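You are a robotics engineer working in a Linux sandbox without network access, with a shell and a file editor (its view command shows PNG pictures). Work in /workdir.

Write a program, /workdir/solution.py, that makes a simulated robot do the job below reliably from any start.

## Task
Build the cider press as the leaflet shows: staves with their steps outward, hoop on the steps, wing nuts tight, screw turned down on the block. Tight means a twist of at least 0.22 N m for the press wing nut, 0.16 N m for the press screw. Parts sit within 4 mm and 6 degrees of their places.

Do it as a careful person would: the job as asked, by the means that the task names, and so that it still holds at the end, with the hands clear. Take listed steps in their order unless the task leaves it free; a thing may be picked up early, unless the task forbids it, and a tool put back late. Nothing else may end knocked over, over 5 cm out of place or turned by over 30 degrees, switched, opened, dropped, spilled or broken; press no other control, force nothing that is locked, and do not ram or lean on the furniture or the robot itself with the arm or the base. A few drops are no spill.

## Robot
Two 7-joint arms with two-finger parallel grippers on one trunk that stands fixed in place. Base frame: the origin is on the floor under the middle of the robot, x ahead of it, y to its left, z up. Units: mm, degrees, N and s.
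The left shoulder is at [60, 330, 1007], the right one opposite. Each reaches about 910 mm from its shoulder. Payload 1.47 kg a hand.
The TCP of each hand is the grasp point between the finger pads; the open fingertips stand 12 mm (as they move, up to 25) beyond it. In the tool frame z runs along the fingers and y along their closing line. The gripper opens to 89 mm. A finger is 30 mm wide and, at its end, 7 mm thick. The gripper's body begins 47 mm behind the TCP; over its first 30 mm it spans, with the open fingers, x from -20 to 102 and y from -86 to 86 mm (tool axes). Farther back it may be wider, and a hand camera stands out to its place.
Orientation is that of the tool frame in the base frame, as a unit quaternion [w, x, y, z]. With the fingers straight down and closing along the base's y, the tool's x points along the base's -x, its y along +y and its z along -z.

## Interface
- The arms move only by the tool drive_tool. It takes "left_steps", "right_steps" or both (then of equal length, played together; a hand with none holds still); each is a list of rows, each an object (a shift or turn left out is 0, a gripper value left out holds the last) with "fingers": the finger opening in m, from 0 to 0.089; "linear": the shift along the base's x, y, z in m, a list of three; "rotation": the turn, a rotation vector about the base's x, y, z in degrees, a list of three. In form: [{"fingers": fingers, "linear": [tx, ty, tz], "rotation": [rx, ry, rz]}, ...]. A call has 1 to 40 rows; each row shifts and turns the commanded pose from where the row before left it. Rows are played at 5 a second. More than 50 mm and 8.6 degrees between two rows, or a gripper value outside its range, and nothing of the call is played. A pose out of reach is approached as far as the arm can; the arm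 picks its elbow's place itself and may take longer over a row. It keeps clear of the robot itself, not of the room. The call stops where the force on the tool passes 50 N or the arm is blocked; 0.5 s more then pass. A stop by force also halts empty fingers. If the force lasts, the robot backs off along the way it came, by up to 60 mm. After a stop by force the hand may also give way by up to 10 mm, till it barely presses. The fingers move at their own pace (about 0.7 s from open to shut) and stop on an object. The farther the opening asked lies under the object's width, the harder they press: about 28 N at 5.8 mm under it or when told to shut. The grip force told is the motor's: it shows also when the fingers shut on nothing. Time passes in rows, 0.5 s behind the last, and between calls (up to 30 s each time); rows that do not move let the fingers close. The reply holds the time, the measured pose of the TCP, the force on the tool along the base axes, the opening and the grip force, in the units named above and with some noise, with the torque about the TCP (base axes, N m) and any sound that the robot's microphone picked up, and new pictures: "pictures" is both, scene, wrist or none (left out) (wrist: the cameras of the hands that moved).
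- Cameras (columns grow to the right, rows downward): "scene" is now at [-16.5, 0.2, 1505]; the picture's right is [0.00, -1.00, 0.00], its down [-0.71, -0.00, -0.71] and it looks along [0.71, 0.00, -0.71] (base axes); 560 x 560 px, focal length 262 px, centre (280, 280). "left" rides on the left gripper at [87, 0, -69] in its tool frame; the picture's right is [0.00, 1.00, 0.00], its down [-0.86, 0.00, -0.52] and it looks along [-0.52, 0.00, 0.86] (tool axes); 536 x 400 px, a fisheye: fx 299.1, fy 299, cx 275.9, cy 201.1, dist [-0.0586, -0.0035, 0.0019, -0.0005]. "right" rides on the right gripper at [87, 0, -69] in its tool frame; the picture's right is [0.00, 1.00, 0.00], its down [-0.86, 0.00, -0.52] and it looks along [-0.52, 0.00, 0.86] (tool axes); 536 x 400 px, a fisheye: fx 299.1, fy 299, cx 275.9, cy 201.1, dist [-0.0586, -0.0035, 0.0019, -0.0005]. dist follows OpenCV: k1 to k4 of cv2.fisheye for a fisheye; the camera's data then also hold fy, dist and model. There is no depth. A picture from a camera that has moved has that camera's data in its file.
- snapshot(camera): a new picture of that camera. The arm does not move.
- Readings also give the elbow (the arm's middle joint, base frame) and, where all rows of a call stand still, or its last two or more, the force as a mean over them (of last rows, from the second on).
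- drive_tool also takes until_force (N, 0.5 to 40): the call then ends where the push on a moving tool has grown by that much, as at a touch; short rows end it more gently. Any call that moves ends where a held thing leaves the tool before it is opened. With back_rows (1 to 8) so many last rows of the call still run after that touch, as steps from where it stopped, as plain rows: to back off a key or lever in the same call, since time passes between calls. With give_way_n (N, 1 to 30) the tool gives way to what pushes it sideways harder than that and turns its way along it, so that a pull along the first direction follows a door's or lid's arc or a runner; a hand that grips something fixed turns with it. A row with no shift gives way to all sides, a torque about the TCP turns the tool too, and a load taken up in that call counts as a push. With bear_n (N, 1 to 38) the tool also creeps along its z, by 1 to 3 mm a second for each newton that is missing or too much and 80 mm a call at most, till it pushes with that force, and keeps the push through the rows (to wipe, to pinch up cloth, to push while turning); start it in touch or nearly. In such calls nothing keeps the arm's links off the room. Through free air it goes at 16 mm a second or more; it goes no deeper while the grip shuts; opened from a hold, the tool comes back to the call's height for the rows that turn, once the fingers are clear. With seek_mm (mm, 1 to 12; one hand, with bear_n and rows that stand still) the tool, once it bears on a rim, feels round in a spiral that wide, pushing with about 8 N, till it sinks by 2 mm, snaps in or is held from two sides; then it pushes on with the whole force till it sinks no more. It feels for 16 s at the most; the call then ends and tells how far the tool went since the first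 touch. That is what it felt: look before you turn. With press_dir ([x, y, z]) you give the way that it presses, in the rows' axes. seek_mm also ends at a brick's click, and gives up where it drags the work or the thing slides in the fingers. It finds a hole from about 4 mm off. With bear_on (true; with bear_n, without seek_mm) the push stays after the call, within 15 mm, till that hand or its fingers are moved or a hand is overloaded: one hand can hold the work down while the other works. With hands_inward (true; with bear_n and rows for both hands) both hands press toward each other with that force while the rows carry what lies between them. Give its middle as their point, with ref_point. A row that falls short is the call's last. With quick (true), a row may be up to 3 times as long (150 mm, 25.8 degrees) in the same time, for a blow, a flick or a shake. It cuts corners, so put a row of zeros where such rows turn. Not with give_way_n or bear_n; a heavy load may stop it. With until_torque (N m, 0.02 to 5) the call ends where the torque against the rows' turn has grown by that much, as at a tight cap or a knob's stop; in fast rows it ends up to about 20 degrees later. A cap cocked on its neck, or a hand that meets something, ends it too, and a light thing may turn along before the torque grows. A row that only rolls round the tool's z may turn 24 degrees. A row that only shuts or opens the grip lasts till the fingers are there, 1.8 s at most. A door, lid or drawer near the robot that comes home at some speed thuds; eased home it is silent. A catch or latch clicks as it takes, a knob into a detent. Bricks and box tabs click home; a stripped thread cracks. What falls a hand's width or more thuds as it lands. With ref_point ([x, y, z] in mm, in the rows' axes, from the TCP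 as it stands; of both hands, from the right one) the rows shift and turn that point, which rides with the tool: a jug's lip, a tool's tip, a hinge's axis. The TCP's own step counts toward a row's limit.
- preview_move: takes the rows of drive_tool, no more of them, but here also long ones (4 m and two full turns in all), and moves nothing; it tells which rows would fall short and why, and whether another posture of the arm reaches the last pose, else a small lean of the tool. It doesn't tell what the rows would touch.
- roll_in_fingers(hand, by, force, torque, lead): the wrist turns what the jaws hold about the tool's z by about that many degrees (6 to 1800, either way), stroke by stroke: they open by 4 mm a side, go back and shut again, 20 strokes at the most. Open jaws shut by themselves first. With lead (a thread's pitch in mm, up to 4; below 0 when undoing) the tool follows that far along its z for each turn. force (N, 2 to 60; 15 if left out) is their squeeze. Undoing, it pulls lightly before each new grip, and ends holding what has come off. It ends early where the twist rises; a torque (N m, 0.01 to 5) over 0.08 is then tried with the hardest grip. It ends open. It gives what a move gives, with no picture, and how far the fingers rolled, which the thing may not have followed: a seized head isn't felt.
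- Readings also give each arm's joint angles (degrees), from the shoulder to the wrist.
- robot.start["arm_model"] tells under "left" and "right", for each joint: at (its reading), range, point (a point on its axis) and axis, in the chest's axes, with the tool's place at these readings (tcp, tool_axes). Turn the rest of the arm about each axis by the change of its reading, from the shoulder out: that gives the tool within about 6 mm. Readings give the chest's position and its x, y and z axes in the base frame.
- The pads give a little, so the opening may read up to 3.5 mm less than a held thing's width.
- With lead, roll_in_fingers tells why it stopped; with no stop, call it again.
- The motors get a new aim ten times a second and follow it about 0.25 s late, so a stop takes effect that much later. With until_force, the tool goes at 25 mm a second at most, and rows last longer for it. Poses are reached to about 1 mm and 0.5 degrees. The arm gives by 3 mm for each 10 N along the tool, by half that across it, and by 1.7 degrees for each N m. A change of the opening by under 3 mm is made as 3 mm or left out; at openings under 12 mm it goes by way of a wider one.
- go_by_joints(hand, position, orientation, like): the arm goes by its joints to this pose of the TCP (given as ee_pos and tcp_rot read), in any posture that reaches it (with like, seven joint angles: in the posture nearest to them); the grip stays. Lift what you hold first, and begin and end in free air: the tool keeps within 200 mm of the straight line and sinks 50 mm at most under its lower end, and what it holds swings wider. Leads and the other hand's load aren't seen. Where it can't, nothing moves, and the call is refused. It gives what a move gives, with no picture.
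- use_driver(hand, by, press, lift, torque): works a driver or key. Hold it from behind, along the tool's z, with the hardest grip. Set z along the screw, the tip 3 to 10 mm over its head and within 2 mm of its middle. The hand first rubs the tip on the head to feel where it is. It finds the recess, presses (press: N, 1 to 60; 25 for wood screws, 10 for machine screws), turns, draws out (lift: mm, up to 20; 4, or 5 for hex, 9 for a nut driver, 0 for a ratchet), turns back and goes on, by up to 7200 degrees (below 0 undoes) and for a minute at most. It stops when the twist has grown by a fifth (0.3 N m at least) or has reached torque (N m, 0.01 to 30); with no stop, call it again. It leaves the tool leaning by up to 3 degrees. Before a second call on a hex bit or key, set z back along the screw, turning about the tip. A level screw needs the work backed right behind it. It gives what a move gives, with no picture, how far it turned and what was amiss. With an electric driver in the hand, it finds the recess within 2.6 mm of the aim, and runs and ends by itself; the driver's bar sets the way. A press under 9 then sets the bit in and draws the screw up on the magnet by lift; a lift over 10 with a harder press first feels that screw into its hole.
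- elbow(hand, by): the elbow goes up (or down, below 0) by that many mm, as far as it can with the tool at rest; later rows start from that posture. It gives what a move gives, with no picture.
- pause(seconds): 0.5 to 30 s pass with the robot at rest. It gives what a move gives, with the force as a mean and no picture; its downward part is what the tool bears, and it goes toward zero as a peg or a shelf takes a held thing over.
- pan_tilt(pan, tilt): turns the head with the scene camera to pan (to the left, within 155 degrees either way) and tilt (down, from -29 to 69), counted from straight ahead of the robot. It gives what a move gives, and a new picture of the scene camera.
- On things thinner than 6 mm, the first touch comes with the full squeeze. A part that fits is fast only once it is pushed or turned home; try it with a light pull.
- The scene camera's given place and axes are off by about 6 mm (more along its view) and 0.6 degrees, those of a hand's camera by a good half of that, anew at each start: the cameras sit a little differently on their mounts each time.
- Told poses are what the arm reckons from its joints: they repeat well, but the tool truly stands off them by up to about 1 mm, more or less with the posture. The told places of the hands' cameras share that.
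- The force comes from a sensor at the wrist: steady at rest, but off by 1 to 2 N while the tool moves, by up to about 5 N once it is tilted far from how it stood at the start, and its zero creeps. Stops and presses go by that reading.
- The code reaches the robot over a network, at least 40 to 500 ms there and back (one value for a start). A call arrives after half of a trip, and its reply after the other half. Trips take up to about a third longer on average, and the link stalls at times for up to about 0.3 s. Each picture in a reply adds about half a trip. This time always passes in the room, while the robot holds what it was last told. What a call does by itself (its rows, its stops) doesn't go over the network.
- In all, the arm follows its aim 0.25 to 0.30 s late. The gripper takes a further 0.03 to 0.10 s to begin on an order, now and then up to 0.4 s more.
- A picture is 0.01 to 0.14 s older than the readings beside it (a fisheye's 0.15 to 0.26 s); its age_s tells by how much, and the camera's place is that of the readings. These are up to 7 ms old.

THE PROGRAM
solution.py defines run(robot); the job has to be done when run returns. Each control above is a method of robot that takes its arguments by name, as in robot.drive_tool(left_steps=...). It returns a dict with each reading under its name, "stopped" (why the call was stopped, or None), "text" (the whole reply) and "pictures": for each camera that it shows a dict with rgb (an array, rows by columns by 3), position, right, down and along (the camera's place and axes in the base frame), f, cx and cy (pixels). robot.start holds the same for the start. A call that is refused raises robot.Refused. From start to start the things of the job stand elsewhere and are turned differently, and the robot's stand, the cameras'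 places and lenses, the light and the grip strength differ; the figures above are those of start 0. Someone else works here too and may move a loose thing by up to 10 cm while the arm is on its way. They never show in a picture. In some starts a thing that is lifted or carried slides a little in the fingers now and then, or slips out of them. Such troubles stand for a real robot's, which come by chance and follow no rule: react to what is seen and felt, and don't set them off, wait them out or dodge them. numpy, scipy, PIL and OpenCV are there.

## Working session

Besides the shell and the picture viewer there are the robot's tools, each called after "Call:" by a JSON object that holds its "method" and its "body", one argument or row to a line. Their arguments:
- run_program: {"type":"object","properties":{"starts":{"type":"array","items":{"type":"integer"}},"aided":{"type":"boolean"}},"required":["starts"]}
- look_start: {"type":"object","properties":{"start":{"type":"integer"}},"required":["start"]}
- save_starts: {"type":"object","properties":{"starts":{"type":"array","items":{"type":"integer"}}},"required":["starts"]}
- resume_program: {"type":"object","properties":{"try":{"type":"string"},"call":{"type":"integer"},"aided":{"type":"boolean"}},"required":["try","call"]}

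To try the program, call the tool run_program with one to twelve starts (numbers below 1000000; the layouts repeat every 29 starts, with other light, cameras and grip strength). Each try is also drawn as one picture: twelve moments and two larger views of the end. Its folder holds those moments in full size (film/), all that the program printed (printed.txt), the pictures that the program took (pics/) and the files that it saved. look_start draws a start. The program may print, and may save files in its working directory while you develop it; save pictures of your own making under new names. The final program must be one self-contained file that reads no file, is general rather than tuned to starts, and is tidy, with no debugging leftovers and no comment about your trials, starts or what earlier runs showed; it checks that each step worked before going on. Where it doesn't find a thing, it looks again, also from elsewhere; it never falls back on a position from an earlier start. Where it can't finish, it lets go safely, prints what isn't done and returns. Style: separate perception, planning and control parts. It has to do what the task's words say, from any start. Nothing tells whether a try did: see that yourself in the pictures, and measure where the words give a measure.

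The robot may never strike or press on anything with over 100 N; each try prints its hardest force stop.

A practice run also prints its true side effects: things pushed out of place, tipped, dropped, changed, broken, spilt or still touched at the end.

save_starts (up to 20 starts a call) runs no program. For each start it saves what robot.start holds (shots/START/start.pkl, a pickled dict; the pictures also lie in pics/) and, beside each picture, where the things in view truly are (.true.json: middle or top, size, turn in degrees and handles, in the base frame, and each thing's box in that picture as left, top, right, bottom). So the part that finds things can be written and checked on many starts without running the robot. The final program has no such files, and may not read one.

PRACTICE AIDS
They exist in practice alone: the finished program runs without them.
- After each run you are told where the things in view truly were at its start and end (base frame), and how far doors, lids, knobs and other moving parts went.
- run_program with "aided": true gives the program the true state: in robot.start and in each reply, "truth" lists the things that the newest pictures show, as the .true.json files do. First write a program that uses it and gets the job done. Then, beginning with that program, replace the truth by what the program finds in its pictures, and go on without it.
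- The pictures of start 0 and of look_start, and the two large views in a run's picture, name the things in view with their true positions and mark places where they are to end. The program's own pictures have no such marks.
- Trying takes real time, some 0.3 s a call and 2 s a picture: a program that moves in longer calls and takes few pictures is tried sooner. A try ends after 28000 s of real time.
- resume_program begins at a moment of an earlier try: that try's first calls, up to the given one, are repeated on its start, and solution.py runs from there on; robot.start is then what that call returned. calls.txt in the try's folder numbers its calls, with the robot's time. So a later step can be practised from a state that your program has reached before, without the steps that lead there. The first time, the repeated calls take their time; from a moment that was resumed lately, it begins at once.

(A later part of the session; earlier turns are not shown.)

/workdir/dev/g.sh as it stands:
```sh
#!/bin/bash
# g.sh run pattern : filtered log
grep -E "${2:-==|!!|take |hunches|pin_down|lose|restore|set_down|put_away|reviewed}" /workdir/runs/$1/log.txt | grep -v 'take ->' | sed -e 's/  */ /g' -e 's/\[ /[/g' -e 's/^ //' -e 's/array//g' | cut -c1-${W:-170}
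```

Call:
{"method": "run_program", "body": {
  "starts": [0,1,6,7,9,19],
  "aided": true
}}

```text
start 0: the program ran to its end; ended at 1410 s after 677 calls; force stops 0; side effects: none; picture: runs/030_start0/film.png
truly, at the start (base frame, mm): oak stave middle [565.0, 287.0, 806.0], turned -88.0 degrees; oak stave middle [611.0, 289.0, 806.0], turned -88.0 degrees; oak stave middle [657.0, 291.0, 806.0], turned -88.0 degrees; oak stave middle [567.0, 235.0, 806.0], turned -88.0 degrees; oak stave middle [613.0, 237.0, 806.0], turned -88.0 degrees; oak stave middle [659.0, 239.0, 806.0], turned -88.0 degrees; oak stave middle [574.0, -208.0, 806.0], turned -89.0 degrees; oak stave middle [620.0, -208.0, 806.0], turned -89.0 degrees; oak stave middle [666.0, -207.0, 806.0], turned -89.0 degrees; oak stave middle [575.0, -260.0, 806.0], turned -89.0 degrees; oak stave middle [621.0, -260.0, 806.0], turned -89.0 degrees; oak stave middle [667.0, -259.0, 806.0], turned -89.0 degrees; basket hoop middle [781.0, 311.0, 751.0], turned -91.0 degrees; pressing block middle [862.0, -224.0, 805.0], turned -91.0 degrees; crossbeam middle [570.0, 22.0, 753.0], turned -96.0 degrees; brass collar middle [678.0, 446.0, 744.0], turned -93.0 degrees
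truly, at the end (base frame, mm): oak stave middle [565.0, 287.0, 806.0], turned -88.0 degrees; oak stave middle [611.0, 289.0, 806.0], turned -88.0 degrees; oak stave middle [675.0, 10.0, 820.0], turned -90.0 degrees; oak stave middle [815.0, 10.0, 820.0], turned 90.0 degrees; oak stave middle [613.0, 237.0, 806.0], turned -88.0 degrees; oak stave middle [745.0, 80.0, 820.0], turned -180.0 degrees; oak stave middle [574.0, -208.0, 806.0], turned -89.0 degrees; oak stave middle [620.0, -208.0, 806.0], turned -89.0 degrees; oak stave middle [710.0, -50.0, 820.0], turned -30.0 degrees; oak stave middle [575.0, -260.0, 806.0], turned -89.0 degrees; oak stave middle [621.0, -260.0, 806.0], turned -89.0 degrees; oak stave middle [667.0, -259.0, 806.0], turned -89.0 degrees; basket hoop middle [746.0, 9.0, 866.0], turned -89.0 degrees; pressing block middle [745.0, 10.0, 845.0], turned -95.0 degrees; crossbeam middle [745.0, 11.0, 943.0], turned 90.0 degrees; brass collar middle [678.0, 446.0, 744.0], turned -93.0 degrees
the press is built
['12:injected drop', '13:injected drop', '14:injected drop', '19:injected drop']

start 1: the program ran to its end; ended at 1320 s after 651 calls; force stops 0; side effects: none; picture: runs/030_start1/film.png
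truly, at the start (base frame, mm): oak stave middle [551.0, 302.0, 806.0], turned -92.0 degrees; oak stave middle [597.0, 301.0, 806.0], turned -92.0 degrees; oak stave middle [643.0, 299.0, 806.0], turned -92.0 degrees; oak stave middle [549.0, 250.0, 806.0], turned -92.0 degrees; oak stave middle [595.0, 249.0, 806.0], turned -92.0 degrees; oak stave middle [641.0, 247.0, 806.0], turned -92.0 degrees; oak stave middle [599.0, -189.0, 806.0], turned -113.0 degrees; oak stave middle [642.0, -208.0, 806.0], turned -113.0 degrees; oak stave middle [684.0, -226.0, 806.0], turned -113.0 degrees; oak stave middle [579.0, -237.0, 806.0], turned -113.0 degrees; oak stave middle [621.0, -255.0, 806.0], turned -113.0 degrees; oak stave middle [663.0, -274.0, 806.0], turned -113.0 degrees; basket hoop middle [793.0, 288.0, 751.0], turned -92.0 degrees; pressing block middle [803.0, -237.0, 805.0], turned -86.0 degrees; crossbeam middle [558.0, 33.0, 753.0], turned -101.0 degrees; brass collar middle [582.0, 400.0, 744.0], turned -59.0 degrees
truly, at the end (base frame, mm): oak stave middle [551.0, 302.0, 806.0], turned -92.0 degrees; oak stave middle [597.0, 301.0, 806.0], turned -92.0 degrees; oak stave middle [643.0, 299.0, 806.0], turned -92.0 degrees; oak stave middle [815.0, 10.0, 820.0], turned 90.0 degrees; oak stave middle [595.0, 249.0, 806.0], turned -92.0 degrees; oak stave middle [745.0, 80.0, 820.0], turned 180.0 degrees; oak stave middle [599.0, -189.0, 806.0], turned -113.0 degrees; oak stave middle [710.0, -51.0, 820.0], turned -30.0 degrees; oak stave middle [675.0, 10.0, 820.0], turned -90.0 degrees; oak stave middle [579.0, -237.0, 806.0], turned -113.0 degrees; oak stave middle [621.0, -255.0, 806.0], turned -113.0 degrees; oak stave middle [663.0, -274.0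, 806.0], turned -113.0 degrees; basket hoop middle [744.0, 10.0, 866.0], turned -91.0 degrees; pressing block middle [745.0, 9.0, 845.0], turned -56.0 degrees; crossbeam middle [744.0, 10.0, 943.0], turned 90.0 degrees; brass collar middle [582.0, 400.0, 744.0], turned -59.0 degrees
the press is built
['12:injected drop', '13:injected drop', '14:injected drop', '19:injected drop']

start 6: the program ran to its end; ended at 1597 s after 778 calls; force stops 0; side effects: none; picture: runs/030_start6/film.png
truly, at the start (base frame, mm): oak stave middle [565.0, 287.0, 806.0], turned -109.0 degrees; oak stave middle [608.0, 272.0, 806.0], turned -109.0 degrees; oak stave middle [652.0, 257.0, 806.0], turned -109.0 degrees; oak stave middle [548.0, 237.0, 806.0], turned -109.0 degrees; oak stave middle [592.0, 223.0, 806.0], turned -109.0 degrees; oak stave middle [635.0, 208.0, 806.0], turned -109.0 degrees; oak stave middle [558.0, -206.0, 806.0], turned -105.0 degrees; oak stave middle [603.0, -218.0, 806.0], turned -105.0 degrees; oak stave middle [647.0, -229.0, 806.0], turned -105.0 degrees; oak stave middle [545.0, -256.0, 806.0], turned -105.0 degrees; oak stave middle [589.0, -268.0, 806.0], turned -105.0 degrees; oak stave middle [634.0, -280.0, 806.0], turned -105.0 degrees; basket hoop middle [851.0, 314.0, 751.0], turned -79.0 degrees; pressing block middle [782.0, -247.0, 805.0], turned -96.0 degrees; crossbeam middle [584.0, 11.0, 753.0], turned -100.0 degrees; brass collar middle [534.0, 402.0, 744.0], turned -77.0 degrees
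truly, at the end (base frame, mm): oak stave middle [565.0, 287.0, 806.0], turned -109.0 degrees; oak stave middle [608.0, 272.0, 806.0], turned -109.0 degrees; oak stave middle [675.0, 9.0, 820.0], turned -90.0 degrees; oak stave middle [548.0, 237.0, 806.0], turned -109.0 degrees; oak stave middle [592.0, 223.0, 806.0], turned -109.0 degrees; oak stave middle [710.0, -50.0, 820.0], turned -30.0 degrees; oak stave middle [815.0, 10.0, 820.0], turned 90.0 degrees; oak stave middle [603.0, -218.0, 806.0], turned -105.0 degrees; oak stave middle [746.0, 80.0, 820.0], turned 180.0 degrees; oak stave middle [545.0, -256.0, 806.0], turned -106.0 degrees; oak stave middle [589.0, -268.0, 806.0], turned -105.0 degrees; oak stave middle [634.0, -280.0, 806.0], turned -105.0 degrees; basket hoop middle [746.0, 10.0, 866.0], turned -90.0 degrees; pressing block middle [744.0, 12.0, 845.0], turned -90.0 degrees; crossbeam middle [745.0, 10.0, 943.0], turned -90.0 degrees; brass collar middle [534.0, 402.0, 744.0], turned -77.0 degrees
the press is built
['12:injected drop', '13:block is no longer where it wa', '13:injected drop', '14:injected drop', '19:injected drop', '19:screw had to be pushed out int']

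start 7: the program ran to its end; ended at 1939 s after 824 calls; force stops 0; side effects: none; picture: runs/030_start7/film.png
truly, at the start (base frame, mm): oak stave middle [577.0, 296.0, 806.0], turned -90.0 degrees; oak stave middle [623.0, 296.0, 806.0], turned -90.0 degrees; oak stave middle [669.0, 296.0, 806.0], turned -90.0 degrees; oak stave middle [577.0, 244.0, 806.0], turned -90.0 degrees; oak stave middle [623.0, 244.0, 806.0], turned -90.0 degrees; oak stave middle [669.0, 244.0, 806.0], turned -90.0 degrees; oak stave middle [560.0, -172.0, 806.0], turned -96.0 degrees; oak stave middle [606.0, -176.0, 806.0], turned -96.0 degrees; oak stave middle [652.0, -181.0, 806.0], turned -96.0 degrees; oak stave middle [555.0, -223.0, 806.0], turned -96.0 degrees; oak stave middle [601.0, -228.0, 806.0], turned -96.0 degrees; oak stave middle [646.0, -233.0, 806.0], turned -96.0 degrees; basket hoop middle [799.0, 317.0, 751.0], turned -93.0 degrees; pressing block middle [811.0, -242.0, 805.0], turned -59.0 degrees; crossbeam middle [557.0, 39.0, 753.0], turned -88.0 degrees; brass collar middle [568.0, 357.0, 744.0], turned -102.0 degrees
truly, at the end (base frame, mm): oak stave middle [578.0, 296.0, 806.0], turned -90.0 degrees; oak stave middle [624.0, 296.0, 806.0], turned -90.0 degrees; oak stave middle [675.0, 10.0, 820.0], turned -90.0 degrees; oak stave middle [815.0, 9.0, 820.0], turned 90.0 degrees; oak stave middle [624.0, 244.0, 806.0], turned -90.0 degrees; oak stave middle [745.0, 80.0, 820.0], turned 180.0 degrees; oak stave middle [560.0, -172.0, 806.0], turned -96.0 degrees; oak stave middle [606.0, -176.0, 806.0], turned -96.0 degrees; oak stave middle [710.0, -51.0, 820.0], turned -30.0 degrees; oak stave middle [555.0,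 -223.0, 806.0], turned -96.0 degrees; oak stave middle [601.0, -228.0, 806.0], turned -96.0 degrees; oak stave middle [646.0, -233.0, 806.0], turned -96.0 degrees; basket hoop middle [746.0, 10.0, 866.0], turned -90.0 degrees; pressing block middle [744.0, 11.0, 845.0], turned 12.0 degrees; crossbeam middle [744.0, 9.0, 943.0], turned -90.0 degrees; brass collar middle [568.0, 357.0, 744.0], turned -102.0 degrees
the press is built
['12:injected drop', '12:oop can be brought to its plac', '13:injected drop', '14:injected drop', '14:crossbeam is no longer where i', '19:injected drop']

start 9: the program ran to its end; ended at 1857 s after 886 calls; force stops 0; side effects: none; picture: runs/030_start9/film.png
truly, at the start (base frame, mm): oak stave middle [553.0, 284.0, 806.0], turned -100.0 degrees; oak stave middle [598.0, 276.0, 806.0], turned -100.0 degrees; oak stave middle [643.0, 268.0, 806.0], turned -100.0 degrees; oak stave middle [543.0, 233.0, 806.0], turned -100.0 degrees; oak stave middle [589.0, 225.0, 806.0], turned -100.0 degrees; oak stave middle [634.0, 217.0, 806.0], turned -100.0 degrees; oak stave middle [583.0, -229.0, 806.0], turned -76.0 degrees; oak stave middle [628.0, -218.0, 806.0], turned -76.0 degrees; oak stave middle [672.0, -206.0, 806.0], turned -76.0 degrees; oak stave middle [596.0, -280.0, 806.0], turned -76.0 degrees; oak stave middle [641.0, -268.0, 806.0], turned -76.0 degrees; oak stave middle [685.0, -257.0, 806.0], turned -76.0 degrees; basket hoop middle [819.0, 344.0, 751.0], turned -66.0 degrees; pressing block middle [796.0, -250.0, 805.0], turned -93.0 degrees; crossbeam middle [549.0, -14.0, 753.0], turned -83.0 degrees; brass collar middle [594.0, 346.0, 744.0], turned -91.0 degrees
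truly, at the end (base frame, mm): oak stave middle [553.0, 284.0, 806.0], turned -100.0 degrees; oak stave middle [598.0, 276.0, 806.0], turned -100.0 degrees; oak stave middle [643.0, 268.0, 806.0], turned -100.0 degrees; oak stave middle [815.0, 9.0, 820.0], turned 90.0 degrees; oak stave middle [589.0, 225.0, 806.0], turned -100.0 degrees; oak stave middle [675.0, 9.0, 820.0], turned -90.0 degrees; oak stave middle [582.0, -229.0, 806.0], turned -77.0 degrees; oak stave middle [628.0, -218.0, 806.0], turned -76.0 degrees; oak stave middle [745.0, 80.0, 820.0], turned -180.0 degrees; oak stave middle [596.0, -280.0, 806.0], turned -76.0 degrees; oak stave middle [641.0, -268.0, 806.0], turned -76.0 degrees; oak stave middle [710.0, -51.0, 820.0], turned -30.0 degrees; basket hoop middle [745.0, 9.0, 866.0], turned -90.0 degrees; pressing block middle [745.0, 11.0, 845.0], turned -70.0 degrees; crossbeam middle [745.0, 9.0, 943.0], turned -90.0 degrees; brass collar middle [594.0, 346.0, 744.0], turned -91.0 degrees
the press is built
['12:injected drop', '13:injected drop', '13:lock can be brought to its pla', '13:lock can be brought to its pla', '13:lock can be brought to its pla', '14:injected drop', '19:injected drop']

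start 19: the program ran to its end; ended at 1670 s after 882 calls; force stops 0; side effects: none; picture: runs/030_start19/film.png
truly, at the start (base frame, mm): oak stave middle [559.0, 281.0, 806.0], turned -90.0 degrees; oak stave middle [605.0, 281.0, 806.0], turned -90.0 degrees; oak stave middle [651.0, 280.0, 806.0], turned -90.0 degrees; oak stave middle [559.0, 229.0, 806.0], turned -90.0 degrees; oak stave middle [605.0, 229.0, 806.0], turned -90.0 degrees; oak stave middle [651.0, 228.0, 806.0], turned -90.0 degrees; oak stave middle [553.0, -198.0, 806.0], turned -100.0 degrees; oak stave middle [598.0, -206.0, 806.0], turned -100.0 degrees; oak stave middle [643.0, -214.0, 806.0], turned -100.0 degrees; oak stave middle [543.0, -249.0, 806.0], turned -100.0 degrees; oak stave middle [589.0, -257.0, 806.0], turned -100.0 degrees; oak stave middle [634.0, -265.0, 806.0], turned -100.0 degrees; basket hoop middle [769.0, 357.0, 751.0], turned -89.0 degrees; pressing block middle [844.0, -260.0, 805.0], turned -93.0 degrees; crossbeam middle [563.0, -2.0, 753.0], turned -75.0 degrees; brass collar middle [595.0, 371.0, 744.0], turned -121.0 degrees
truly, at the end (base frame, mm): oak stave middle [559.0, 281.0, 806.0], turned -90.0 degrees; oak stave middle [605.0, 281.0, 806.0], turned -90.0 degrees; oak stave middle [651.0, 280.0, 806.0], turned -90.0 degrees; oak stave middle [559.0, 229.0, 806.0], turned -90.0 degrees; oak stave middle [675.0, 10.0, 820.0], turned -90.0 degrees; oak stave middle [745.0, 80.0, 820.0], turned 180.0 degrees; oak stave middle [815.0, 10.0, 820.0], turned 90.0 degrees; oak stave middle [598.0, -206.0, 806.0], turned -100.0 degrees; oak stave middle [710.0, -50.0, 820.0], turned -30.0 degrees; oak stave middle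 [543.0, -249.0, 806.0], turned -100.0 degrees; oak stave middle [589.0, -257.0, 806.0], turned -100.0 degrees; oak stave middle [634.0, -265.0, 806.0], turned -100.0 degrees; basket hoop middle [745.0, 9.0, 866.0], turned -90.0 degrees; pressing block middle [744.0, 10.0, 845.0], turned -40.0 degrees; crossbeam middle [745.0, 9.0, 943.0], turned 90.0 degrees; brass collar middle [595.0, 371.0, 744.0], turned -121.0 degrees
not done: screw
['12:injected drop', '13:injected drop', '14:injected drop', '19:injected drop', '19:screw does not go in', '19:e is no place to put the screw', '19:e is no place to put the screw', '19:e is no place to put the screw', '19:e is no place to put the screw', '19:e is no place to put the screw', '19:e is no place to put the screw', '19:e is no place to put the screw']
```

```bash
cd /workdir; for s in 0 1 6 7 9 19; do echo "--- $s"; W=150 dev/g.sh 030_start$s "TROUBLE|take [hbcs][olrc]|pin_down|push " | grep -v "injected" | sed 's/array//; s/ real [0-9]*//' | awk '/take hoop/{h++} h>=1' | grep -v "take stave" | head -24; done
```

```text
--- 0
207 408 take hoop left [780.1 311.1 751.1] lean0 to [744.4 10.2 856.1] e24 h49>50 tilt20>20 w5 drop0 st533/608
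279 532 pin_down HOOP (([779.1, 318.6, 750.7]), 'lean0 s0.52 q0.45') 32s
280 532 take hoop left [779.1 318.6 750.7] lean0 to [744.4 10.2 856.1] e24 h53>50 tilt20>20 w5 drop0 st533/608
308 613 take block right [861.6 -223.8 805.1] lean0 to [744.4 10.1 780.1] e100 h0>0 tilt35>35 w36 drop0 st598/598
381 721 pin_down BLOCK None 37s
399 779 pin_down BLOCK (([872.9, -180.4, 814.6]), 'lean12 s0.79 q0.76') 51s
403 805 take block right [872.9 -180.4 814.6] lean12 to [744.4 10.1 780.1] e100 h-9>-15 tilt42>50 w36 drop0 st595/578
431 862 take crossbeam left [569.4 21.7 753.2] lean0 to [744.4 10.2 930.1] e52 h84>-90 tilt54>54 w36 drop4 st637/640
506 1010 pin_down BEAM (([554.2, 18.6, 753.8]), 'lean0 s0.56 q0.35') 42s
507 1010 take crossbeam left [554.2 18.6 753.8] lean0 to [744.4 10.2 930.1] e52 h78>-90 tilt54>54 w36 drop4 st609/640
538 1111 take screw right [885.8 -394. 801.6] lean0 to [744.4 10.2 924.6] e31 h81>64 tilt8>8 w13 drop0 st597/596
611 1240 pin_down SCREW (([766.1, -250. , 754.9]), 'lean96 s0.40 q0.29') 14s
626 1290 pin_down NUT (([712.8, -253.8, 751.8]), 'lean8 s0.45 q0.22') 29s
627 1290 take screw right [766.1 -250. 754.9] lean96 to [657.6 -358.1 746. ] e0 h-3>-3 tilt9>18 w12 drop0 st600/507
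651 1355 take screw right [710.3 -355.4 749. ] lean87 to [744.4 10.2 924.6] e31 h-2>30 tilt3>90 w12 drop0 st576/495
--- 1
191 359 take hoop left [792.4 287.5 751.3] lean0 to [744.6 9.7 856.3] e24 h48>50 tilt20>20 w5 drop0 st547/608
263 483 pin_down HOOP None 20s
281 528 pin_down HOOP (([813. , 237. , 762.8]), 'lean6 s0.74 q0.57') 36s
285 556 take hoop left [813. 237. 762.8] lean6 to [744.6 9.7 856.3] e24 h50>50 tilt20>25 w5 drop0 st559/603
313 612 take block right [802.5 -236.8 805.3] lean0 to [744.6 9.7 780.3] e100 h15>30 tilt30>30 w36 drop0 st556/603
386 723 pin_down BLOCK None 42s
404 778 pin_down BLOCK (([813.7, -281.7, 804.4]), 'lean0 s0.81 q0.77') 48s
408 805 take block right [813.7 -281.7 804.4] lean0 to [744.6 9.7 780.3] e100 h14>30 tilt30>30 w36 drop0 st563/603
436 863 take crossbeam left [557.6 32.8 753.3] lean0 to [744.6 9.7 930.3] e52 h79>-90 tilt54>54 w36 drop11 st611/639
511 1009 pin_down BEAM (([535.3, 43.5, 753.5]), 'lean0 s0.75 q0.51') 46s
512 1009 take crossbeam left [535.3 43.5 753.5] lean0 to [744.6 9.7 930.3] e52 h66>-90 tilt56>56 w36 drop16 st550/636
543 1102 take screw right [704. -395.9 801.8] lean0 to [744.6 9.7 924.8] e31 h-70>30 tilt33>33 w22 drop0 st527/608
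616 1239 pin_down SCREW (([785.6, -307.7, 751.3]), 'lean86 s0.38 q0.26') 21s
617 1239 take screw right [785.6 -307.7 751.3] lean86 to [744.6 9.7 924.8] e31 h60>30 tilt4>90 w12 drop0 st601/494
--- 6
194 386 take hoop left [850.1 312.6 751.1] lean0 to [744.4 8.9 856.1] e24 h51>40 tilt25>25 w5 drop0 st593/588
266 492 pin_down HOOP (([855.7, 187.1, 759.7]), 'lean8 s0.62 q0.46') 39s
267 492 take hoop left [855.7 187.1 759.7] lean8 to [744.4 8.9 856.1] e24 h-54>-70 tilt47>45 w5 drop12 st583/517
295 574 take block right [781. -248.2 805.1] lean0 to [744.4 8.9 780.1] e100 h4>30 tilt30>30 w36 drop0 st532/602
299 579 !! TROUBLE Missed('the block is no longer where it was')
359 688 pin_down BLOCK (([740.9, -290.2, 805. ]), 'lean0 s0.67 q0.63') 21s
360 688 take block right [740.9 -290.2 805. ] lean0 to [744.4 8.9 780.1] e100 h-24>30 tilt30>30 w36 drop0 st504/602
432 843 pin_down BLOCK (([747.7, -309.9, 804.7]), 'lean0 s0.52 q0.49') 36s
433 843 take block right [747.7 -309.9 804.7] lean0 to [744.4 8.9 780.1] e100 h22>30 tilt30>30 w36 drop0 st502/602
458 919 take crossbeam right [582.9 10.8 753.1] lean0 to [744.4 8.9 930.1] e52 h79>90 tilt56>56 w36 drop16 st449/639
532 1057 pin_down BEAM (([589. , 5.2, 753.3]), 'lean0 s0.51 q0.35') 47s
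536 1091 take crossbeam left [589. 5.2 753.3] lean0 to [710. 320. 740.1] e0 h-91>-60 tilt10>10 w36 drop0 st536/566
562 1147 take crossbeam left [709.7 320.7 753.4] lean0 to [744.4 8.9 930.1] e52 h-60>-90 tilt54>54 w36 drop11 st509/639
591 1206 take screw right [735.9 -400.8 802.4] lean0 to [744.4 8.9 924.6] e31 h91>52 tilt21>21 w13 drop0 st508/578
664 1332 pin_down SCREW (([896.5, -260.7, 750.4]), 'lean87 s0.44 q0.35') 22s
665 1332 push right [896.5 -260.7 750.4] [868. -271. 772. 32. 24. -38.] [843. -363. 772. 32. 24. -38.]
671 1375 !! TROUBLE Trouble('the screw had to be pushed out into the open')
727 1474 pin_down SCREW (([865.3, -282.2, 749.1]), 'lean87 s0.43 q0.30') 16s
728 1474 take screw right [865.3 -282.2 749.1] lean87 to [703.2 -311.7 746. ] e0 h-55>35 tilt33>33 w12 drop0 st639/527
752 1538 take screw right [745.3 -281.2 749. ] lean87 to [744.4 8.9 924.6] e31 h38>30 tilt3>90 w12 drop0 st594/494
--- 7
211 477 take hoop left [799.1 317.1 749.6] lean0 to [744.5 9.9 856.3] e24 h47>50 tilt20>20 w5 drop0 st551/608
283 621 pin_down HOOP (([868.4, 276.8, 751.1]), 'lean0 s0.65 q0.57') 18s
303 621 !! TROUBLE Trouble('no hoop can be brought to its place')
358 788 pin_down HOOP (([868.6, 276.6, 751.1]), 'lean0 s0.67 q0.60') 13s
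363 788 take hoop left [868.6 276.6 751.1] lean0 to [745. 480. 740.3] e0 h-55>-80 tilt30>30 w5 drop0 st602/570
389 877 take hoop left [746. 480.3 752. ] lean0 to [744.5 9.9 856.3] e24 h10>40 tilt25>25 w5 drop0 st535/587
416 945 take block right [810.2 -241.9 805.3] lean0 to [744.5 9.9 780.3] e100 h2>30 tilt30>30 w36 drop0 st562/603
489 1077 pin_down BLOCK None 32s
507 1141 pin_down BLOCK (([820.3, -202.8, 804.9]), 'lean0 s0.63 q0.59') 14s
511 1164 take block right [820.3 -202.8 804.9] lean0 to [744.5 9.9 780.3] e100 h-20>30 tilt30>30 w36 drop0 st593/603
539 1233 take crossbeam left [556.6 39. 753.4] lean0 to [744.5 9.9 930.3] e52 h-88>-90 tilt54>54 w36 drop11 st434/639
614 1405 pin_down BEAM (([590.9, 29.2, 752.2]), 'lean0 s0.75 q0.50') 52s
615 1405 take crossbeam left [590.9 29.2 752.2] lean0 to [745. 360. 740.3] e0 h91>-60 tilt10>10 w36 drop0 st549/598
619 1444 !! TROUBLE Missed('the crossbeam is no longer where it was')
678 1587 pin_down BEAM (([521.9, 24.3, 752.3]), 'lean0 s0.75 q0.52') 27s
679 1587 take crossbeam left [521.9 24.3 752.3] lean0 to [744.5 9.9 930.3] e52 h-94>-90 tilt54>54 w36 drop11 st422/639
709 1676 take screw right [716.5 -387.7 801.8] lean0 to [744.5 9.9 924.8] e31 h-83>30 tilt33>33 w22 drop0 st572/608
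782 1836 pin_down SCREW (([766.4, -314.3, 746.9]), 'lean87 s0.44 q0.33') 13s
783 1836 take screw right [766.4 -314.3 746.9] lean87 to [744.5 9.9 924.8] e31 h32>30 tilt3>90 w12 drop0 st620/495
--- 9
220 422 take hoop left [818. 344.4 751.1] lean0 to [744.5 10.4 856.1] e24 h74>50 tilt20>20 w5 drop0 st588/608
292 555 pin_down HOOP (([765.1, 320.9, 750.8]), 'lean0 s0.60 q0.52') 34s
293 555 take hoop left [765.1 320.9 750.8] lean0 to [744.5 10.4 856.1] e24 h51>40 tilt20>20 w5 drop0 st518/596
321 638 take block right [795.5 -249.1 805.1] lean0 to [744.4 10.4 780.1] e100 h1>30 tilt30>30 w36 drop0 st546/603
394 766 pin_down BLOCK (([823.3, -199.7, 804.9]), 'lean0 s0.69 q0.66') 44s
413 766 !! TROUBLE Trouble('no block can be brought to its place')
471 934 pin_down BLOCK (([822.9, -199.6, 804.9]), 'lean0 s0.80 q0.76') 18s
490 934 !! TROUBLE Trouble('no block can be brought to its place')
548 1090 pin_down BLOCK (([823.1, -199.6, 804.8]), 'lean0 s0.78 q0.73') 20s
566 1090 !! TROUBLE Trouble('no block can be brought to its place')
624 1253 pin_down BLOCK (([823.2, -199.8, 804.8]), 'lean0 s0.73 q0.69') 29s
625 1253 take block right [823.2 -199.8 804.8] lean0 to [744.4 10.4 780.1] e100 h1>30 tilt30>30 w36 drop0 st581/603
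653 1340 take crossbeam left [548.7 -13.2 753.2] lean0 to [744.5 10.4 930.1] e52 h-83>-90 tilt54>54 w36 drop11 st428/639
728 1489 pin_down BEAM (([605.2, 2.7, 755. ]), 'lean0 s0.61 q0.41') 30s
729 1489 take crossbeam left [605.2 2.7 755. ] lean0 to [745. 440. 740.1] e0 h-84>-60 tilt10>10 w36 drop0 st514/593
755 1581 take crossbeam left [745.5 441. 753.3] lean0 to [744.5 10.4 930.1] e52 h-60>-90 tilt56>56 w36 drop16 st583/636
784 1638 take screw right [733.3 -403.1 801.6] lean0 to [744.5 10.4 924.6] e31 h83>30 tilt33>33 w22 drop0 st617/608
857 1772 pin_down SCREW (([728.5, -295.4, 753.8]), 'lean85 s0.43 q0.32') 13s
858 1772 take screw right [728.5 -295.4 753.8] lean85 to [744.5 10.4 924.6] e31 h97>30 tilt5>90 w12 drop0 st574/497
--- 19
220 410 take hoop left [768. 356.6 751.5] lean0 to [744.7 10. 856.5] e24 h51>50 tilt20>20 w5 drop0 st521/608
292 521 pin_down HOOP None 50s
310 580 pin_down HOOP (([798.5, 288.6, 751. ]), 'lean0 s0.66 q0.55') 25s
314 609 take hoop left [798.5 288.6 751. ] lean0 to [744.7 10. 856.5] e24 h46>40 tilt20>20 w5 drop0 st552/597
343 664 take block right [843.7 -260.4 805.5] lean0 to [744.7 10. 780.5] e100 h15>30 tilt30>30 w36 drop0 st595/603
416 784 pin_down BLOCK None 37s
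434 846 pin_down BLOCK (([853.8, -215.7, 805.1]), 'lean0 s0.74 q0.70') 36s
438 872 take block right [853.8 -215.7 805.1] lean0 to [744.7 10. 780.5] e100 h-2>45 tilt35>35 w36 drop0 st593/589
466 927 take crossbeam left [562.2 -2.3 753.5] lean0 to [744.7 10. 930.5] e52 h-76>-90 tilt54>54 w36 drop11 st420/639
541 1049 pin_down BEAM (([589.4, 5.3, 753.1]), 'lean0 s0.71 q0.48') 42s
542 1049 take crossbeam left [589.4 5.3 753.1] lean0 to [710. 400. 740.5] e0 h-77>120 tilt10>10 w36 drop0 st501/609
569 1149 take crossbeam left [710.3 398.9 753.8] lean0 to [744.7 10. 930.5] e52 h-60>-90 tilt56>56 w36 drop16 st533/636
607 1222 take screw right [723.2 -401.7 802. ] lean0 to [744.7 10. 925. ] e31 h76>15 tilt38>38 w22 drop0 st591/590
680 1355 pin_down SCREW (([763. , -348.4, 747.5]), 'lean87 s0.43 q0.31') 20s
681 1355 take screw right [763. -348.4 747.5] lean87 to [744.7 10. 925. ] e31 h40>30 tilt3>90 w12 drop0 st606/495
806 1565 !! TROUBLE Trouble('the screw does not go in')
814 1569 !! TROUBLE Trouble('there is no place to put the screw down')
822 1575 !! TROUBLE Trouble('there is no place to put the screw down')
830 1581 !! TROUBLE Trouble('there is no place to put the screw down')
836 1587 !! TROUBLE Trouble('there is no place to put the screw down')
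842 1592 !! TROUBLE Trouble('there is no place to put the screw down')
846 1598 !! TROUBLE Trouble('there is no place to put the screw down')
850 1604 !! TROUBLE Trouble('there is no place to put the screw down')
854 1609 !! TROUBLE Trouble('there is no place to put the screw down')
```

```bash
cd /workdir; ls; wc -l src/*.py
```

```text
__pycache__
build.py
dev
pics
runs
shots
solution.py
src
src_v4
start0
v
   276 src/a_geometry.py
    94 src/b_shapes.py
   249 src/c_camera.py
    68 src/d_calibrate.py
   223 src/e_search.py
   208 src/f_bench.py
   562 src/g_planning.py
   166 src/h_control.py
   107 src/i_lookout.py
   246 src/j_handler.py
   125 src/k_fork.py
   145 src/l_job.py
  2469 total
```

```bash
cd /workdir; cat src/l_job.py
```

```text
# ======================================================================================
# Control: the job
# ======================================================================================

MOST_TRIES = 14     # moves and looks round that may go by without a step getting done
SETBACKS = (Trouble, ValueError, IndexError, np.linalg.LinAlgError)     # a fit fails where a picture shows too little


class Step:
    def __init__(self, shape, place):
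        self.shape, self.place, self.kind = shape, place, KINDS[shape]
        self.seats = [Seat(place @ spin(z=turn), self.kind.entry) for turn in self.kind.turns]
        self.thing, self.tight = None, False

    @property
    def done(self):
        return self.thing is not None and (self.tight or self.shape not in THREADS)

    def seated(self, pose):
        """The exact pose of a part that is seen in this step's place, or None if it is not there."""
        off = inverse(self.place) @ pose
        turn, sunk = heading(off), 0.0
        if self.shape in THREADS:
            sunk = np.clip(off[2, 3], -THREADS[self.shape].run, 2)
        elif self.shape.period > ROUND:
            turn -= wrap(turn, self.shape.period)
        exact = shift(z=sunk) @ spin(z=turn)
        apart = np.linalg.norm(carry(off, self.shape.middle) - carry(exact, self.shape.middle))
        return self.place @ exact if apart < 3.2 and np.linalg.norm(turn_between(exact, off)) < 5 else None

    def update(self, bench):
        """Notes whether the part has left its place, or one has come to it."""
        if self.thing and not self.thing.fitted:
            self.thing, self.tight = None, False
        for thing in bench.loose(self.shape):
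            pose = None if self.thing else self.seated(thing.pose)
            if pose is not None:
                self.thing, thing.pose, thing.fitted = thing, pose, True


class Job:
    def __init__(self, robot):
        self.rig = Rig(robot)
        self.lookout = Lookout(self.rig)
        self.handler, self.steps = None, []

    def begin(self, scatter):
        self.lookout.survey(scatter)
        self.handler = Handler(self.rig)
        self.steps = [Step(shape, self.rig.bench.press.pose @ place) for shape, place in LEAFLET_STEPS]

    def choose(self, step):
        """The best move toward a step; what has fallen onto the press comes first."""
        def seats_for(things):
            others = [thing for thing in bench.things if thing in things or thing not in strays]
            free = bench.apart(carry(step.place, step.shape.skin()), others, 2) > 1
            return step.seats if free and things[0].shape is step.shape else []

        bench, strays = self.rig.bench, self.rig.bench.strays()
        parts = [thing for thing in bench.loose(step.shape) if thing not in strays]
        for things in [[thing] for thing in strays] + ([parts] if parts and seats_for(parts) else []):
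            for move in Mover(bench, KINDS[things[0].shape]).plans(things, seats_for(things)):
                if self.handler.can_make(move):
                    return move
        for thing in parts:
            thing.doubtful = not thing.holder
        raise Trouble(f'no {step.kind.name} can be brought to its place')

    def advance(self, step):
        if step.thing:
            step.tight = Fork(self.rig, step.thing, step.place).screw_home()
            return
        move = self.choose(step)
        self.handler.make(move)
        step.update(self.rig.bench)
        if isinstance(move, Push):
            raise Trouble(f'the {move.kind.name} had to be pushed out into the open')
        if move.seat in step.seats and not step.thing:
            move.thing.mishaps[move.side, move.grip] += 1
            raise Trouble(f'the {step.kind.name} does not sit in its place')

    def free_hands(self):
        for arm in self.rig.arms.values():
            if arm.load:
                self.handler.put_away(arm)
            elif not arm.is_home and arm.pose[2, 3] < arm.home[2, 3] - 40:
                arm.feel(arm.raised(APPROACH), 15)

    def review(self, scatter):
        self.free_hands()
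        self.lookout.review(scatter)
        for step in self.steps:
            step.update(self.rig.bench)

    def note(self, trouble):
        print(f'setback: {trouble}')
        for arm in self.rig.arms.values():
            if arm.load and isinstance(trouble, Dropped):
                self.rig.bench.lose([arm.load])
                arm.load = None

    def work(self):
        """Does the steps in order. After a setback, when the staves stand and at the end it looks everything over."""
        unsure, tries, most_done = False, 0, 0
        while tries < MOST_TRIES:
            left = [step for step in self.steps if not step.done]
            try:
                if not self.steps:
                    self.begin(15 * min(tries, 2))
                elif unsure:
                    self.review(15 * min(tries, 4))
                    unsure = False
                elif left:
                    self.advance(left[0])
                    unsure = left[0].done and (len(left) == 1 or left[1].shape is HOOP)
                else:
                    return
            except SETBACKS as trouble:
                self.note(trouble)
                unsure = bool(self.steps)
            done = sum(step.done for step in self.steps)
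            tries, most_done = (0, done) if done > most_done else (tries + 1, most_done)

    def finish(self):
        """Leaves the hands empty and clear, and tells what is not done."""
        for last in (False, False, True) if self.steps else ():
            try:
                for arm in self.rig.arms.values():
                    if arm.load:
                        self.handler.abandon(arm) if last else self.handler.put_away(arm)
                self.rig.park()
            except SETBACKS as trouble:
                self.note(trouble)
        left = [step.kind.name for step in self.steps if not step.done] if self.steps else ['everything']
        print('not done: ' + ', '.join(left) if left else 'the press is built')


def run(robot):
    job = Job(robot)
    try:
        job.work()
    finally:
        job.finish()
```

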